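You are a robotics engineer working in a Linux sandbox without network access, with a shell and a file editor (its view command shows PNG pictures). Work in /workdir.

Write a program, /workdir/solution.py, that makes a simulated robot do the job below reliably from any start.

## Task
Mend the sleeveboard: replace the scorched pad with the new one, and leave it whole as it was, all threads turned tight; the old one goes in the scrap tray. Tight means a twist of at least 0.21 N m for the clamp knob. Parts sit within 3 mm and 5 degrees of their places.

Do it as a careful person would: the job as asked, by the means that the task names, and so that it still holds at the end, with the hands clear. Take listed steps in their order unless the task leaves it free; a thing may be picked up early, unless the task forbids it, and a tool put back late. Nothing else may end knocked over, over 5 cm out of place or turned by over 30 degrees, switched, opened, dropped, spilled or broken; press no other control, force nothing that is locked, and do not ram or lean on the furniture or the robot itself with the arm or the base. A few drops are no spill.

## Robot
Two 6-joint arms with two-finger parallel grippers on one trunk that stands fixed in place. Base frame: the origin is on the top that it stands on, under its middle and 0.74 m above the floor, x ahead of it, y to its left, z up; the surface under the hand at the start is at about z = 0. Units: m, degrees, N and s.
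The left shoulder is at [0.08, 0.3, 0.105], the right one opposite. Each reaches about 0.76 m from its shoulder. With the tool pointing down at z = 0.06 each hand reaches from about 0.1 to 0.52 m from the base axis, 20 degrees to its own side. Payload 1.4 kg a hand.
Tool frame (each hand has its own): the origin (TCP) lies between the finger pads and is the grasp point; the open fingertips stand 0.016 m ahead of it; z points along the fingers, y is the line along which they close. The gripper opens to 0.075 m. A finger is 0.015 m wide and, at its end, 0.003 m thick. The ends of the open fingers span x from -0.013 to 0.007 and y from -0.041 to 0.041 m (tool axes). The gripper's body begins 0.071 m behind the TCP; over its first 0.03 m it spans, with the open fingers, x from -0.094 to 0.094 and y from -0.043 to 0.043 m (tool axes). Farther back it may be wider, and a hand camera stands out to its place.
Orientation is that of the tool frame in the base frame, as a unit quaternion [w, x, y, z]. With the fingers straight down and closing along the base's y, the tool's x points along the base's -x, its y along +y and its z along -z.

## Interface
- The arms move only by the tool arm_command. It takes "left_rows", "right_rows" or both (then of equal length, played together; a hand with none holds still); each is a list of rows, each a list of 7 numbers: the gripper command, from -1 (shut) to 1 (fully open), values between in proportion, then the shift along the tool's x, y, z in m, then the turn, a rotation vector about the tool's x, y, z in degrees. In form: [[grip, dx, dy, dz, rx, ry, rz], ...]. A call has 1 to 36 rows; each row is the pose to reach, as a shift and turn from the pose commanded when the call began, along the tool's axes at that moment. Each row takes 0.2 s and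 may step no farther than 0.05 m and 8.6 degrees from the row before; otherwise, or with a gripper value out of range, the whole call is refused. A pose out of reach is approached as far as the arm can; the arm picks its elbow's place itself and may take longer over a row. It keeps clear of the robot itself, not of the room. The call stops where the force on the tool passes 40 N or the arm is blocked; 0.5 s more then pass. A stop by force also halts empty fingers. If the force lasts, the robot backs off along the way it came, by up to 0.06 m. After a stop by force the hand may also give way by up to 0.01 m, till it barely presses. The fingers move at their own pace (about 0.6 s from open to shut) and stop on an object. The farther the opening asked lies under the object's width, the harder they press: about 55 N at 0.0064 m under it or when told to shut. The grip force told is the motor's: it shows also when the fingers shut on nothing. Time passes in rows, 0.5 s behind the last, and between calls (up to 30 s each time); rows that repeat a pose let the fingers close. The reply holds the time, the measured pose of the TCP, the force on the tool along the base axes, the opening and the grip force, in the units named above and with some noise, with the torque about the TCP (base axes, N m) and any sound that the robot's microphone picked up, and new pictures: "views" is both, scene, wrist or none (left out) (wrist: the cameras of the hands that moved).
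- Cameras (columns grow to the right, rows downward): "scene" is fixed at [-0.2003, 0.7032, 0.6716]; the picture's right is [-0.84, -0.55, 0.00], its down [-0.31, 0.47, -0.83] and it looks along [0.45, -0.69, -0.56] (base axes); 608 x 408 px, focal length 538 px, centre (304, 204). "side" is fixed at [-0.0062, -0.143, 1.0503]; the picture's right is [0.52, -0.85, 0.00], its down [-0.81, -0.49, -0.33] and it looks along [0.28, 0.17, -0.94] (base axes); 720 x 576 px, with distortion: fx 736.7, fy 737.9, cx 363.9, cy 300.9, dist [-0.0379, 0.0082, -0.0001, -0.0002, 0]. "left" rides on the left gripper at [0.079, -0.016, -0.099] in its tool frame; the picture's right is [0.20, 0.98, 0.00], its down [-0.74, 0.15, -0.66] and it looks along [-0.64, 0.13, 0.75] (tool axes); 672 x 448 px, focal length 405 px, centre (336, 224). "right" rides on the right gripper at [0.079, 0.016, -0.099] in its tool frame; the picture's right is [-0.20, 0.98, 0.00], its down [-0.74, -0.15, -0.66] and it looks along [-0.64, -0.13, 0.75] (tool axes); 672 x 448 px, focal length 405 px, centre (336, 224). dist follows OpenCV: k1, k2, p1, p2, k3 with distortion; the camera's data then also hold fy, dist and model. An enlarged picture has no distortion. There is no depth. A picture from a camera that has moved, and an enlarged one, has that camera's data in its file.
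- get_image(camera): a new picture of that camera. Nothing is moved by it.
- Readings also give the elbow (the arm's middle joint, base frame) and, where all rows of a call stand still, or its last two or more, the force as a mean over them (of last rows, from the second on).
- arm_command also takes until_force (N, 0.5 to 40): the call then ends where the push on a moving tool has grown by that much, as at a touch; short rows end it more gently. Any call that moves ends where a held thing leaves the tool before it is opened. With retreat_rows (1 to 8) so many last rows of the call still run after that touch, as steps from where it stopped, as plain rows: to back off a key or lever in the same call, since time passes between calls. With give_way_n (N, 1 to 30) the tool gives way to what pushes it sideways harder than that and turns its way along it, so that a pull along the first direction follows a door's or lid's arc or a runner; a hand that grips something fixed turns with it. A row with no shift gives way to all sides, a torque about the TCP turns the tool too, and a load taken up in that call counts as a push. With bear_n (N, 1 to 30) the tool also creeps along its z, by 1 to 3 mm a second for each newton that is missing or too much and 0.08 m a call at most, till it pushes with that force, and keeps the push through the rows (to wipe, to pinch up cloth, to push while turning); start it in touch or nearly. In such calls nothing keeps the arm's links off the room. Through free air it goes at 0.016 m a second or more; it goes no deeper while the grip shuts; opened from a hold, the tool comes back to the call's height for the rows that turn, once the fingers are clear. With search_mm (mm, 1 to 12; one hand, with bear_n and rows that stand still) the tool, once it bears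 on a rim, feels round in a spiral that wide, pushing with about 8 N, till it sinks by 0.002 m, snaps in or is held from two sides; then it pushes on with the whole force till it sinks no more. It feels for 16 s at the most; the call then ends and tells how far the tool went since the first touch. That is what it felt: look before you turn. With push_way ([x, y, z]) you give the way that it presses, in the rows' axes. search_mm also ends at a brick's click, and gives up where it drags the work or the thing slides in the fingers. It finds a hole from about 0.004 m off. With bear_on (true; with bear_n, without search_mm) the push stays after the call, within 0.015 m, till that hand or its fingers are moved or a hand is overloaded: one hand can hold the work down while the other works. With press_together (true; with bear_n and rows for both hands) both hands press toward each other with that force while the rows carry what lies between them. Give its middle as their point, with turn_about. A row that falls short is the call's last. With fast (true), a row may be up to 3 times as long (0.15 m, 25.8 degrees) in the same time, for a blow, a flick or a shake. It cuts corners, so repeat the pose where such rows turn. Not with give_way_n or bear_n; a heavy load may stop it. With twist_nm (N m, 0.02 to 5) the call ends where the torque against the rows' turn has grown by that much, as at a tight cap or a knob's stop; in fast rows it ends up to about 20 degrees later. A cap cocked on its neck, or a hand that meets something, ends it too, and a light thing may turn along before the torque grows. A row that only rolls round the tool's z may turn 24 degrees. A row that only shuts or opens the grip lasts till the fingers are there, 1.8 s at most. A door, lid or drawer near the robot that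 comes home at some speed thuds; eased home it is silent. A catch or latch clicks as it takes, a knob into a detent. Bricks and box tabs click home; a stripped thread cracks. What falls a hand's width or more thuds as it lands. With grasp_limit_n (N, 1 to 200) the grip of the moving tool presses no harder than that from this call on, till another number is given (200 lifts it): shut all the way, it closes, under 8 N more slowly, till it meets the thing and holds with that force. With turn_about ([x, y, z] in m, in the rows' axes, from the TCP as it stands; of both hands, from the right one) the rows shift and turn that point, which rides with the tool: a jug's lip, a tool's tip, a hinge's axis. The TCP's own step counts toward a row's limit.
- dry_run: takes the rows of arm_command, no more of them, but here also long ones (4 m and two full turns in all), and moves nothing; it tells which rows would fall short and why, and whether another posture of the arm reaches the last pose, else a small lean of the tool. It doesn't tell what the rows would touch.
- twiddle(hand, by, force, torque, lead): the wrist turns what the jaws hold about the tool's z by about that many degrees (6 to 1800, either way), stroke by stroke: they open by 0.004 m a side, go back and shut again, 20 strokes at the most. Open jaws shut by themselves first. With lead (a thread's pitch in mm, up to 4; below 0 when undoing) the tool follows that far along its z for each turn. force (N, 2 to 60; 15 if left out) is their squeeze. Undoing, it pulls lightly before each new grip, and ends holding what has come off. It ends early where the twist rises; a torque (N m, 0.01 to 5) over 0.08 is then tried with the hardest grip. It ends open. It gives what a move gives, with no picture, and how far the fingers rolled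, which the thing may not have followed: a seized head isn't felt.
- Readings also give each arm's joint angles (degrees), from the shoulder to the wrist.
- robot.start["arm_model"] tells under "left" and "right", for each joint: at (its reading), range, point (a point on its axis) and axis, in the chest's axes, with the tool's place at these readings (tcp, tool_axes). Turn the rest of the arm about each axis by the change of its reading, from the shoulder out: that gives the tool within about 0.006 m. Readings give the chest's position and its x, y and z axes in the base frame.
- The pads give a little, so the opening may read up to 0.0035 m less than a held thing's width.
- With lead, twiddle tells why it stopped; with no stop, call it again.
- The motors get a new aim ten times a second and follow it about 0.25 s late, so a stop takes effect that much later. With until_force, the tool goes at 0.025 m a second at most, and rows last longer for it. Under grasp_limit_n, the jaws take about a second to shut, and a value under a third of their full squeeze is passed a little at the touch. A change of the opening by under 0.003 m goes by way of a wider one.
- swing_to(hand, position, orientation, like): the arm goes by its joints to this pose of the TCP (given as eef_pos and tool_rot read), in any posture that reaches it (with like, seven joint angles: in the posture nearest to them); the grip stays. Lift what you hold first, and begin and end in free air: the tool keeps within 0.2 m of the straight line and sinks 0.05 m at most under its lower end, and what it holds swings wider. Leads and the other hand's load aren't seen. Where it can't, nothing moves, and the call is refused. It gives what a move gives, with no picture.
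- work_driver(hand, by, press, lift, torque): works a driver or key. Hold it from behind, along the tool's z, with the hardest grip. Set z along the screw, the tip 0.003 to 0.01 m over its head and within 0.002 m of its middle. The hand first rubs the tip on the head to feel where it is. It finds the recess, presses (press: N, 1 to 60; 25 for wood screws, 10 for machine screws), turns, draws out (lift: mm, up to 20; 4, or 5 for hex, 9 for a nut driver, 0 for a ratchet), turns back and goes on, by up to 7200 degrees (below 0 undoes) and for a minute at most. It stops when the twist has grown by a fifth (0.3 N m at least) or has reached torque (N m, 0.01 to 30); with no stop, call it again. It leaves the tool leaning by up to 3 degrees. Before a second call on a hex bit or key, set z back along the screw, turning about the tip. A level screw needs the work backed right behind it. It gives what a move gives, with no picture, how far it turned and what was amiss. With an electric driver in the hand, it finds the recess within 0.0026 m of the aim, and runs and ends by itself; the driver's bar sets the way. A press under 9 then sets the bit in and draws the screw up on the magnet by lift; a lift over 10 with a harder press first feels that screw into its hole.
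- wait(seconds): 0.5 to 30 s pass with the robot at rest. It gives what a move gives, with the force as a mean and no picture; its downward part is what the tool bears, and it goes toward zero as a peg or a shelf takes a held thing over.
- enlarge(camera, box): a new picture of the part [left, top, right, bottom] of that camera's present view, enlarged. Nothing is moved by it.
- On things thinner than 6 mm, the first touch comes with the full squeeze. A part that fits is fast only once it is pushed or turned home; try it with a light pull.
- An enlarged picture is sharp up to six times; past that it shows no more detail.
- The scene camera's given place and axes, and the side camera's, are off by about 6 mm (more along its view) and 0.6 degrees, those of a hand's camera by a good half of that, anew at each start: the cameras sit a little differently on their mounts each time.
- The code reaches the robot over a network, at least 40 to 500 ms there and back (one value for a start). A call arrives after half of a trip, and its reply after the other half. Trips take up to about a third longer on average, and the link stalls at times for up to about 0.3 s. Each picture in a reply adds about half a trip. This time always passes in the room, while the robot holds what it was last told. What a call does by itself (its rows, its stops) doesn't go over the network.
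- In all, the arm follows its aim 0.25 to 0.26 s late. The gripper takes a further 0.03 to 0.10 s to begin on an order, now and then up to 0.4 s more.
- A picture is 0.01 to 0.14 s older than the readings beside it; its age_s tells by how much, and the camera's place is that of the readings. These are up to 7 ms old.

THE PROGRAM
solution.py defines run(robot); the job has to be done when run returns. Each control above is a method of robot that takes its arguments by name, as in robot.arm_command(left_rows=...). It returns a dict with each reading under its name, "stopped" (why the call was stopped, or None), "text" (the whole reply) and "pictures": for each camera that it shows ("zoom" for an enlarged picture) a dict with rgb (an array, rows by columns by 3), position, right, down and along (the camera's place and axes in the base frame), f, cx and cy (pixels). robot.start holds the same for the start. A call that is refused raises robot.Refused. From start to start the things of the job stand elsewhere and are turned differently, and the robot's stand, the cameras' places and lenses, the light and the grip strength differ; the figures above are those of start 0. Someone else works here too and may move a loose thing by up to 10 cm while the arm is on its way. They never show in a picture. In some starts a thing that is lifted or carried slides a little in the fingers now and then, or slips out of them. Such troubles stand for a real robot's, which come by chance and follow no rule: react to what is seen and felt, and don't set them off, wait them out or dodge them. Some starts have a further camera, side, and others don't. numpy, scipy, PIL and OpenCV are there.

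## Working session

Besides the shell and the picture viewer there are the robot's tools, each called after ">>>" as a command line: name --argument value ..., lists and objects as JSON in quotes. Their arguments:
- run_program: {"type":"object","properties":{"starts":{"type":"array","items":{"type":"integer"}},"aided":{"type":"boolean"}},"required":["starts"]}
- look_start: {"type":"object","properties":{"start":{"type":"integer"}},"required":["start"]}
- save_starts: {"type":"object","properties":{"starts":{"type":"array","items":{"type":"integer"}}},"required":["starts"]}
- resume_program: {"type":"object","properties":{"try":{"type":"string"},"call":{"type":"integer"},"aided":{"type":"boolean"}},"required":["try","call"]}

Start 0 reads:
clock: 0.0
left_eef_pos: [0.3959, 0.2957, 0.1181]
left_tool_rot: [-0.01, -0.001, 1.0, -0.003]
left_wrist_force: [-0.1, 0.0, 0.1]
left_wrist_torque: [-0.02, 0.01, 0.04]
left_opening: 0.0747
left_gripper_force: 0.1
left_joint angles: [0.5, 25.3, 0.0, 75.4, 80.4, 89.7, 0.6]
left_elbow: [0.1926, 0.3016, 0.346]
right_eef_pos: [0.3966, -0.2956, 0.1191]
right_tool_rot: [-0.017, 0.002, 1.0, 0.002]
right_wrist_force: [-0.3, 0.1, 0.5]
right_wrist_torque: [0.02, -0.03, 0.01]
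right_opening: 0.0751
right_gripper_force: 0.1
right_joint angles: [0.5, 26.3, 0.0, 73.8, 81.8, 89.6, 0.7]
right_elbow: [0.1951, -0.3018, 0.3421]
chest position: [0.0001, -0.0, 0.105]
chest axes: [[1.0, 0.0, 0.0], [0.0, 1.0, 0.0], [0.0, 0.0, 1.0]]
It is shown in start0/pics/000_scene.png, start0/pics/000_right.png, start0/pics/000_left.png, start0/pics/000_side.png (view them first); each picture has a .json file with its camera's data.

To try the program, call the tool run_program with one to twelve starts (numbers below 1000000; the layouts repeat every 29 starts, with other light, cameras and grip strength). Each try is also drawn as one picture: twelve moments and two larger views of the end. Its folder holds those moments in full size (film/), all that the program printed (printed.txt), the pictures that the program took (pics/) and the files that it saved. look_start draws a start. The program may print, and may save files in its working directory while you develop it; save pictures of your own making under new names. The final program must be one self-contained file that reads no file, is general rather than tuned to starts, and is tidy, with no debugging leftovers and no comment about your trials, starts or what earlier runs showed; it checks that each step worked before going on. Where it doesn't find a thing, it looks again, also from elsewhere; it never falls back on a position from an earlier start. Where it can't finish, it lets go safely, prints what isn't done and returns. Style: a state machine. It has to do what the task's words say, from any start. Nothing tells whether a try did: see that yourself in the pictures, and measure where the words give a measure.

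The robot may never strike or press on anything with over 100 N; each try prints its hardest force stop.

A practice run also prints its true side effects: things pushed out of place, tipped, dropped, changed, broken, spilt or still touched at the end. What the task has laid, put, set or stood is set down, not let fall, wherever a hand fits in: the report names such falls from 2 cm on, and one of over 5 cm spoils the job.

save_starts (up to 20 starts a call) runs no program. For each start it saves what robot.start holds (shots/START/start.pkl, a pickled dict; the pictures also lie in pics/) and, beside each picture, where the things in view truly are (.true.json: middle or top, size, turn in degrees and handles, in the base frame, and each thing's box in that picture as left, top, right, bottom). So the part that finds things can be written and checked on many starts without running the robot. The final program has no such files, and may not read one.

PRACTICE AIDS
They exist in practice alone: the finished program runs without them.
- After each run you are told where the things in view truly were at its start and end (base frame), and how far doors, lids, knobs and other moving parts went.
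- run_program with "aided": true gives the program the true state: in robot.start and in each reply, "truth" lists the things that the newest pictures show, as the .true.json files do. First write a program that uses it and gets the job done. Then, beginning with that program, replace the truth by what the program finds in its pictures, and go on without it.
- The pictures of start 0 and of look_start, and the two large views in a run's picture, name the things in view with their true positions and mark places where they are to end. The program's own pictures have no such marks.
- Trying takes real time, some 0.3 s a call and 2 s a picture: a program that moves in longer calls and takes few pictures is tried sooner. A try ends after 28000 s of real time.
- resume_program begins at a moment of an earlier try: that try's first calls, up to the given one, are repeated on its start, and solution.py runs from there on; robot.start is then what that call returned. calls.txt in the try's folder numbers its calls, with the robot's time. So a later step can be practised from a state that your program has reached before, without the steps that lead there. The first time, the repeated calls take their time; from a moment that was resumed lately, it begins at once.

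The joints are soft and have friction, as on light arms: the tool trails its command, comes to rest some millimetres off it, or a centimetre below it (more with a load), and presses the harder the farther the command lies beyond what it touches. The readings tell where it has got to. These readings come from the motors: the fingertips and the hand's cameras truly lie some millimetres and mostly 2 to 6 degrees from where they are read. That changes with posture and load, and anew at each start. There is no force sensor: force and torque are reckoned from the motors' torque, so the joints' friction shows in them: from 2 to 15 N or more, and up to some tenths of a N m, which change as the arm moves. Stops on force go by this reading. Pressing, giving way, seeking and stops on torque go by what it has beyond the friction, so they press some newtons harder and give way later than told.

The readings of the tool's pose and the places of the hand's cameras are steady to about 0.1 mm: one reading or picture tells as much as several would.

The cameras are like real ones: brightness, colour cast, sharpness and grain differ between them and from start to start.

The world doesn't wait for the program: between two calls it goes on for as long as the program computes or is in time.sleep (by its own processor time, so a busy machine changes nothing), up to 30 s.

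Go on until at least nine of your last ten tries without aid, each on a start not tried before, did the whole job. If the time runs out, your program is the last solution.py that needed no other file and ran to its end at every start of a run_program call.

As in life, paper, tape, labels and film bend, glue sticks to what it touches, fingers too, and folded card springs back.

```bash
cd /workdir; ls -laR . | head -50; cat start0/pics/*.json; nproc; python3 -V
```

```text
.:
total 16
drwxr-xr-x  4 agent agent 4096 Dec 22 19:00 .
drwxr-xr-x 22 root  root  4096 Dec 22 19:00 ..
drwxr-xr-x  2 agent agent 4096 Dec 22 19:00 pics
drwxr-xr-x  3 agent agent 4096 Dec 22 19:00 start0

./pics:
total 8
drwxr-xr-x 2 agent agent 4096 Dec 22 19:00 .
drwxr-xr-x 4 agent agent 4096 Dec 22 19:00 ..

./start0:
total 12
drwxr-xr-x 3 agent agent 4096 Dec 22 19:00 .
drwxr-xr-x 4 agent agent 4096 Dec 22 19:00 ..
drwxr-xr-x 2 agent agent 4096 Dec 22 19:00 pics

./start0/pics:
total 1608
drwxr-xr-x 2 agent agent   4096 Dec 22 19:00 .
drwxr-xr-x 3 agent agent   4096 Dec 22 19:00 ..
-rw-r--r-- 1 agent agent    198 Jan  1  1970 000_left.json
-rw-r--r-- 1 agent agent 329938 Jan  1  1970 000_left.png
-rw-r--r-- 1 agent agent    200 Jan  1  1970 000_right.json
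-rw-r--r-- 1 agent agent 337040 Jan  1  1970 000_right.png
-rw-r--r-- 1 agent agent    199 Jan  1  1970 000_scene.json
-rw-r--r-- 1 agent agent 393140 Jan  1  1970 000_scene.png
-rw-r--r-- 1 agent agent    279 Jan  1  1970 000_side.json
-rw-r--r-- 1 agent agent 553530 Jan  1  1970 000_side.png
{"position": [0.3193, 0.2795, 0.2197], "right": [-0.2057, 0.9787, -0.0013], "down": [0.7503, 0.1586, 0.6418], "along": [0.6283, 0.131, -0.7669], "f": 404.6, "cx": 336.0, "cy": 224.0, "age_s": 0.045}{"position": [0.3212, -0.2795, 0.2214], "right": [0.2065, 0.9785, -0.0004], "down": [0.7589, -0.1599, 0.6313], "along": [0.6176, -0.1307, -0.7755], "f": 404.6, "cx": 336.0, "cy": 224.0, "age_s": 0.04}{"position": [-0.2003, 0.7032, 0.6716], "right": [-0.8354, -0.5496, 0.0], "down": [-0.3088, 0.4695, -0.8272], "along": [0.4546, -0.6911, -0.562], "f": 537.9, "cx": 304.0, "cy": 204.0, "age_s": 0.075}{"position": [-0.0062, -0.143, 1.0503], "right": [0.5198, -0.8543, 0.0], "down": [-0.8072, -0.4911, -0.3275], "along": [0.2798, 0.1702, -0.9448], "f": 736.7, "cx": 363.9, "cy": 300.9, "fy": 737.9, "dist": [-0.0379, 0.0082, -0.0001, -0.0002, 0], "model": "radial", "age_s": 0.085}2
Python 3.13.15
```

View /workdir/start0/pics/000_scene.png

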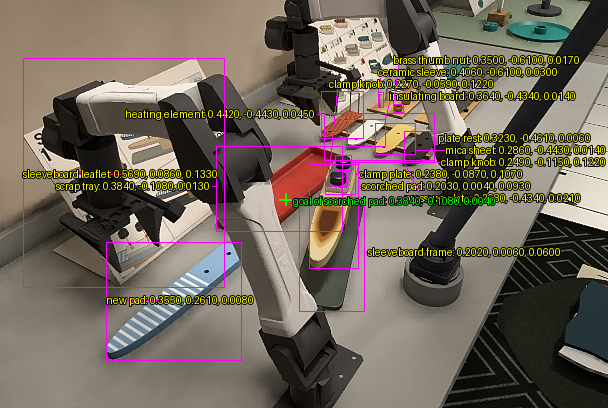

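View /workdir/start0/pics/000_side.png

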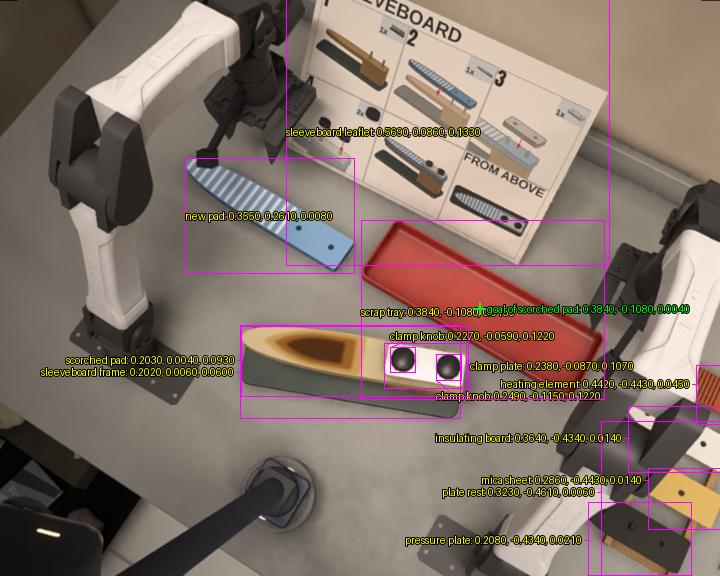

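View /workdir/start0/pics/000_left.png

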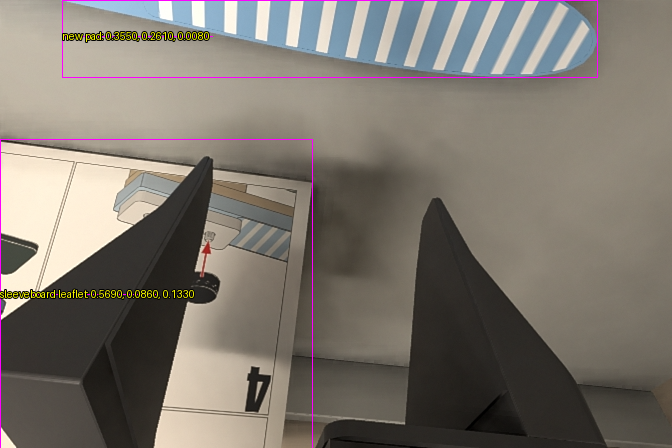

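View /workdir/start0/pics/000_right.png

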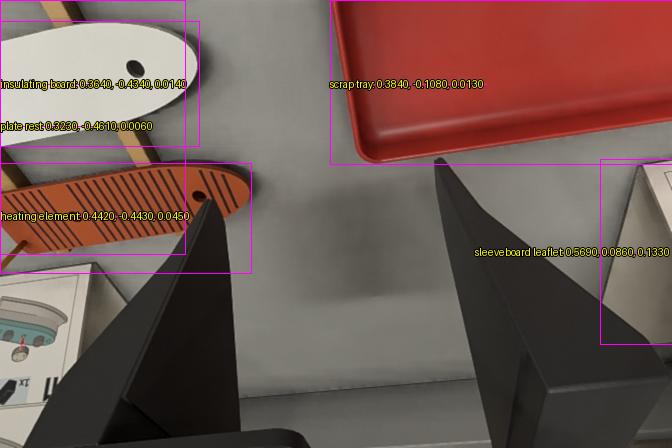

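>>> save_starts --starts '[0,1,2,3,4,5,6,7,8,9,10,11,12,13,14,15,16,17,18,19]'

```text
shots/0: start.pkl, pics/000_scene.true.json, pics/000_right.true.json, pics/000_left.true.json, pics/000_side.true.json
shots/1: start.pkl, pics/000_scene.true.json, pics/000_right.true.json, pics/000_left.true.json, pics/000_side.true.json
shots/2: start.pkl, pics/000_scene.true.json, pics/000_right.true.json, pics/000_left.true.json, pics/000_side.true.json
shots/3: start.pkl, pics/000_scene.true.json, pics/000_right.true.json, pics/000_left.true.json, pics/000_side.true.json
shots/4: start.pkl, pics/000_scene.true.json, pics/000_right.true.json, pics/000_left.true.json, pics/000_side.true.json
shots/5: start.pkl, pics/000_scene.true.json, pics/000_right.true.json, pics/000_left.true.json, pics/000_side.true.json
shots/6: start.pkl, pics/000_scene.true.json, pics/000_right.true.json, pics/000_left.true.json, pics/000_side.true.json
shots/7: start.pkl, pics/000_scene.true.json, pics/000_right.true.json, pics/000_left.true.json, pics/000_side.true.json
shots/8: start.pkl, pics/000_scene.true.json, pics/000_right.true.json, pics/000_left.true.json, pics/000_side.true.json
shots/9: start.pkl, pics/000_scene.true.json, pics/000_right.true.json, pics/000_left.true.json, pics/000_side.true.json
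shots/10: start.pkl, pics/000_scene.true.json, pics/000_right.true.json, pics/000_left.true.json, pics/000_side.true.json
shots/11: start.pkl, pics/000_scene.true.json, pics/000_right.true.json, pics/000_left.true.json, pics/000_side.true.json
shots/12: start.pkl, pics/000_scene.true.json, pics/000_right.true.json, pics/000_left.true.json, pics/000_side.true.json
shots/13: start.pkl, pics/000_scene.true.json, pics/000_right.true.json, pics/000_left.true.json, pics/000_side.true.json
shots/14: start.pkl, pics/000_scene.true.json, pics/000_right.true.json, pics/000_left.true.json, pics/000_side.true.json
shots/15: start.pkl, pics/000_scene.true.json, pics/000_right.true.json, pics/000_left.true.json, pics/000_side.true.json
shots/16: start.pkl, pics/000_scene.true.json, pics/000_right.true.json, pics/000_left.true.json, pics/000_side.true.json
shots/17: start.pkl, pics/000_scene.true.json, pics/000_right.true.json, pics/000_left.true.json, pics/000_side.true.json
shots/18: start.pkl, pics/000_scene.true.json, pics/000_right.true.json, pics/000_left.true.json, pics/000_side.true.json
shots/19: start.pkl, pics/000_scene.true.json, pics/000_right.true.json, pics/000_left.true.json, pics/000_side.true.json
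```

>>> save_starts --starts '[20,21,22,23,24,25,26,27,28]'

```text
shots/20: start.pkl, pics/000_scene.true.json, pics/000_right.true.json, pics/000_left.true.json, pics/000_side.true.json
shots/21: start.pkl, pics/000_scene.true.json, pics/000_right.true.json, pics/000_left.true.json, pics/000_side.true.json
shots/22: start.pkl, pics/000_scene.true.json, pics/000_right.true.json, pics/000_left.true.json, pics/000_side.true.json
shots/23: start.pkl, pics/000_scene.true.json, pics/000_right.true.json, pics/000_left.true.json, pics/000_side.true.json
shots/24: start.pkl, pics/000_scene.true.json, pics/000_right.true.json, pics/000_left.true.json, pics/000_side.true.json
shots/25: start.pkl, pics/000_scene.true.json, pics/000_right.true.json, pics/000_left.true.json, pics/000_side.true.json
shots/26: start.pkl, pics/000_scene.true.json, pics/000_right.true.json, pics/000_left.true.json, pics/000_side.true.json
shots/27: start.pkl, pics/000_scene.true.json, pics/000_right.true.json, pics/000_left.true.json, pics/000_side.true.json
shots/28: start.pkl, pics/000_scene.true.json, pics/000_right.true.json, pics/000_left.true.json, pics/000_side.true.json
```

```bash
cd /workdir; ls shots/0 shots/0/pics; cat shots/0/pics/000_side.true.json; python3 -c "
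import pickle
d=pickle.load(open('shots/0/start.pkl','rb'))
for k,v in d.items():
    if k=='pictures':
        for c,p in v.items(): print(c,{a:(b if a!='rgb' else b.shape) for a,b in p.items()})
    else: print(k,v)
"
```

```text
shots/0:
pics
start.pkl

shots/0/pics:
000_left.json
000_left.png
000_left.true.json
000_right.json
000_right.png
000_right.true.json
000_scene.json
000_scene.png
000_scene.true.json
000_side.json
000_side.png
000_side.true.json
{"time_s": 0.0, "things": [{"name": "sleeveboard frame", "centre": [0.202, 0.006, 0.06], "size": [0.32, 0.09, 0.12], "yaw": -69.0, "tilt": 0, "foot_top_z": [0.0, 0.12], "box": [240, 325, 460, 418]}, {"name": "new pad", "centre": [0.355, 0.261, 0.008], "size": [0.305, 0.056, 0.016], "yaw": -92.0, "tilt": 0, "foot_top_z": [0.0, 0.016], "box": [185, 158, 354, 273]}, {"name": "clamp plate", "centre": [0.238, -0.087, 0.107], "size": [0.104, 0.044, 0.012], "yaw": -69.0, "tilt": 0, "foot_top_z": [0.101, 0.113], "box": [384, 343, 466, 388]}, {"name": "clamp knob", "centre": [0.227, -0.059, 0.122], "size": [0.032, 0.032, 0.018], "yaw": -69.0, "tilt": 0, "foot_top_z": [0.113, 0.131], "box": [390, 347, 415, 372]}, {"name": "clamp knob", "centre": [0.249, -0.115, 0.122], "size": [0.032, 0.032, 0.018], "yaw": -69.0, "tilt": 0, "foot_top_z": [0.113, 0.131], "box": [436, 354, 461, 380]}, {"name": "scorched pad", "centre": [0.203, 0.004, 0.093], "size": [0.305, 0.056, 0.016], "yaw": -69.0, "tilt": 0, "foot_top_z": [0.085, 0.101], "box": [241, 326, 468, 396]}, {"name": "scrap tray", "top": [0.384, -0.108, 0.004], "size": [0.354, 0.104], "yaw": -91.0}, {"name": "insulating board", "centre": [0.364, -0.434, 0.014], "size": [0.154, 0.049, 0.004], "yaw": -90.0, "tilt": 0, "foot_top_z": [0.012, 0.016], "box": [628, 406, 732, 472]}, {"name":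 "heating element", "centre": [0.442, -0.443, 0.045], "size": [0.172, 0.049, 0.066], "yaw": -90.0, "tilt": 0, "foot_top_z": [0.012, 0.078], "box": [696, 365, 739, 424]}, {"name": "plate rest", "centre": [0.323, -0.461, 0.006], "size": [0.102, 0.3, 0.012], "yaw": -90.0, "tilt": 0, "foot_top_z": [0.0, 0.012], "box": [601, 421, 739, 583]}, {"name": "mica sheet", "centre": [0.286, -0.443, 0.014], "size": [0.172, 0.049, 0.003], "yaw": -90.0, "tilt": 0, "foot_top_z": [0.012, 0.015], "box": [648, 468, 724, 529]}, {"name": "scrap tray", "centre": [0.384, -0.108, 0.013], "size": [0.36, 0.11, 0.025], "yaw": -91.0, "tilt": 0, "foot_top_z": [0.0, 0.025], "box": [361, 220, 604, 399]}, {"name": "pressure plate", "centre": [0.208, -0.434, 0.021], "size": [0.154, 0.049, 0.017], "yaw": -90.0, "tilt": 0, "foot_top_z": [0.012, 0.029], "box": [588, 502, 691, 575]}, {"name": "sleeveboard leaflet", "centre": [0.569, 0.086, 0.133], "size": [0.42, 0.193, 0.265], "yaw": -89.0, "tilt": 0, "foot_top_z": [0.0, 0.265], "box": [286, -2, 609, 265]}, {"name": "ceramic sleeve", "centre": [0.406, -0.61, 0.03], "size": [0.012, 0.012, 0.04], "yaw": -90.0, "tilt": 0, "foot_top_z": [0.01, 0.05]}, {"name": "brass thumb nut", "centre": [0.35, -0.61, 0.017], "size": [0.025, 0.025, 0.013], "yaw": -90.0, "tilt": 0, "foot_top_z": [0.01, 0.023]}]}stopped None
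text clock: 0.0
left_eef_pos: [0.3959, 0.2957, 0.1181]
left_tool_rot: [-0.01, -0.001, 1.0, -0.003]
left_wrist_force: [-0.1, 0.0, 0.1]
left_wrist_torque: [-0.02, 0.01, 0.04]
left_opening: 0.0747
left_gripper_force: 0.1
left_joint angles: [0.5, 25.3, 0.0, 75.4, 80.4, 89.7, 0.6]
left_elbow: [0.1926, 0.3016, 0.346]
right_eef_pos: [0.3966, -0.2956, 0.1191]
right_tool_rot: [-0.017, 0.002, 1.0, 0.002]
right_wrist_force: [-0.3, 0.1, 0.5]
right_wrist_torque: [0.02, -0.03, 0.01]
right_opening: 0.0751
right_gripper_force: 0.1
right_joint angles: [0.5, 26.3, 0.0, 73.8, 81.8, 89.6, 0.7]
right_elbow: [0.1951, -0.3018, 0.3421]
chest position: [0.0001, -0.0, 0.105]
chest axes: [[1.0, 0.0, 0.0], [0.0, 1.0, 0.0], [0.0, 0.0, 1.0]]
clock 0.0
left_eef_pos [0.3959, 0.2957, 0.1181]
left_tool_rot [-0.01, -0.001, 1.0, -0.003]
left_wrist_force [-0.1, 0.0, 0.1]
left_wrist_torque [-0.02, 0.01, 0.04]
left_opening 0.0747
left_gripper_force 0.1
left_joint angles [0.5, 25.3, 0.0, 75.4, 80.4, 89.7, 0.6]
left_elbow [0.1926, 0.3016, 0.346]
right_eef_pos [0.3966, -0.2956, 0.1191]
right_tool_rot [-0.017, 0.002, 1.0, 0.002]
right_wrist_force [-0.3, 0.1, 0.5]
right_wrist_torque [0.02, -0.03, 0.01]
right_opening 0.0751
right_gripper_force 0.1
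right_joint angles [0.5, 26.3, 0.0, 73.8, 81.8, 89.6, 0.7]
right_elbow [0.1951, -0.3018, 0.3421]
chest position [0.0001, -0.0, 0.105]
chest axes [[1.0, 0.0, 0.0], [0.0, 1.0, 0.0], [0.0, 0.0, 1.0]]
scene {'position': array([-0.2003,  0.7032,  0.6716]), 'right': array([-0.8354, -0.5496,  0.    ]), 'down': array([-0.3088,  0.4695, -0.8272]), 'along': array([ 0.4546, -0.6911, -0.562 ]), 'f': 537.9, 'cx': 304.0, 'cy': 204.0, 'age_s': 0.075, 'rgb': (408, 608, 3)}
right {'position': array([ 0.3212, -0.2795,  0.2214]), 'right': array([ 2.065e-01,  9.785e-01, -4.000e-04]), 'down': array([ 0.7589, -0.1599,  0.6313]), 'along': array([ 0.6176, -0.1307, -0.7755]), 'f': 404.6, 'cx': 336.0, 'cy': 224.0, 'age_s': 0.04, 'rgb': (448, 672, 3)}
left {'position': array([0.3193, 0.2795, 0.2197]), 'right': array([-0.2057,  0.9787, -0.0013]), 'down': array([0.7503, 0.1586, 0.6418]), 'along': array([ 0.6283,  0.131 , -0.7669]), 'f': 404.6, 'cx': 336.0, 'cy': 224.0, 'age_s': 0.045, 'rgb': (448, 672, 3)}
side {'position': array([-0.0062, -0.143 ,  1.0503]), 'right': array([ 0.5198, -0.8543,  0.    ]), 'down': array([-0.8072, -0.4911, -0.3275]), 'along': array([ 0.2798,  0.1702, -0.9448]), 'f': 736.7, 'cx': 363.9, 'cy': 300.9, 'fy': 737.9, 'dist': array([-0.0379,  0.0082, -0.0001, -0.0002,  0.    ]), 'model': 'radial', 'age_s': 0.085, 'rgb': (576, 720, 3)}
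arm_model {'left': {'at': [0.5, 25.29, 0.0, 75.37, 80.44, 89.66, 0.64], 'range': [[-148.0, 173.0], [-88.0, 118.0], [0.0, 0.0], [2.0, 175.0], [-88.0, 88.0], [2.0, 178.0], [-118.0, 118.0]], 'point': [[0.06, 0.3, -0.0409], [0.08, 0.2998, 0.0], [0.08, 0.2998, 0.0], [0.1928, 0.2988, 0.2387], [0.4447, 0.2966, 0.2524], [0.4827, 0.2963, 0.1776], [0.4426, 0.2965, 0.1431]], 'axis': [[0.0, 0.0, -1.0], [0.0087, 1.0, 0.0], [0.0, 0.0, 0.0], [0.0087, 1.0, 0.0], [0.0087, 1.0, 0.0], [0.9998, -0.0087, -0.0192], [0.0192, 0.0058, 0.9998]], 'slides': [False, False, False, False, False, False, False], 'tcp': [0.396, 0.2956, 0.013], 'tool_axes': [[-0.9998, -0.0025, 0.0193], [-0.0027, 1.0, -0.0057], [-0.0192, -0.0058, -0.9998]]}, 'right': {'at': [0.46, 26.29, 0.0, 73.83, 81.78, 89.64, 0.68], 'range': [[-148.0, 173.0], [-88.0, 118.0], [0.0, 0.0], [2.0, 175.0], [-88.0, 88.0], [2.0, 178.0], [-118.0, 118.0]], 'point': [[0.06, -0.3, -0.0409], [0.08, -0.2998, 0.0], [0.08, -0.2998, 0.0], [0.1969, -0.2989, 0.2367], [0.4486, -0.2969, 0.2528], [0.4857, -0.2966, 0.1775], [0.445, -0.2967, 0.1435]], 'axis': [[0.0, 0.0, 1.0], [-0.008, 1.0, 0.0], [0.0, 0.0, 0.0], [-0.008, 1.0, 0.0], [-0.008, 1.0, 0.0], [-0.9994, -0.008, 0.033], [-0.033, 0.0061, -0.9994]], 'slides': [False, False, False, False, False, False, False], 'tcp': [0.3967, -0.2957, 0.0141], 'tool_axes': [[-0.9994, 0.004, 0.0331], [0.0042, 1.0, 0.0059], [-0.033, 0.0061, -0.9994]]}}
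```

```bash
cd /workdir; cat > tools_truth.py <<'E'
import json,glob,pickle,numpy as np
def truth(s):
    out={}
    for f in sorted(glob.glob(f'shots/{s}/pics/*.true.json')):
        for t in json.load(open(f))['things']:
            if 'centre' in t:
                k=t['name']
                out.setdefault(k,[])
                if not any(u['centre']==t['centre'] for u in out[k]): out[k].append(t)
    return out
if __name__=='__main__':
  for s in range(29):
    T=truth(s)
    d=pickle.load(open(f'shots/{s}/start.pkl','rb'))
    print(s,[k for k in ('scene','side') if k in d], d['left_eef_pos'],d['right_eef_pos'],d['chest position'], d['scene']['position'], d['side']['position'] if 'side' in d else None)
    for k in ['sleeveboard frame','scorched pad','clamp plate','clamp knob','new pad','scrap tray','sleeveboard leaflet']:
        for t in T.get(k,[]): print('    ',k,t['centre'],t['size'],t['yaw'])
    print('     others',[(k,v[0]['centre'][:2]) for k,v in T.items() if k not in ['sleeveboard frame','scorched pad','clamp plate','clamp knob','new pad','scrap tray','sleeveboard leaflet']])
E
python3 tools_truth.py
```

```text
Traceback (most recent call last):
  File "/workdir/tools_truth.py", line 15, in <module>
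    print(s,[k for k in ('scene','side') if k in d], d['left_eef_pos'],d['right_eef_pos'],d['chest position'], d['scene']['position'], d['side']['position'] if 'side' in d else None)
                                                                                                               ~^^^^^^^^^
KeyError: 'scene'
```

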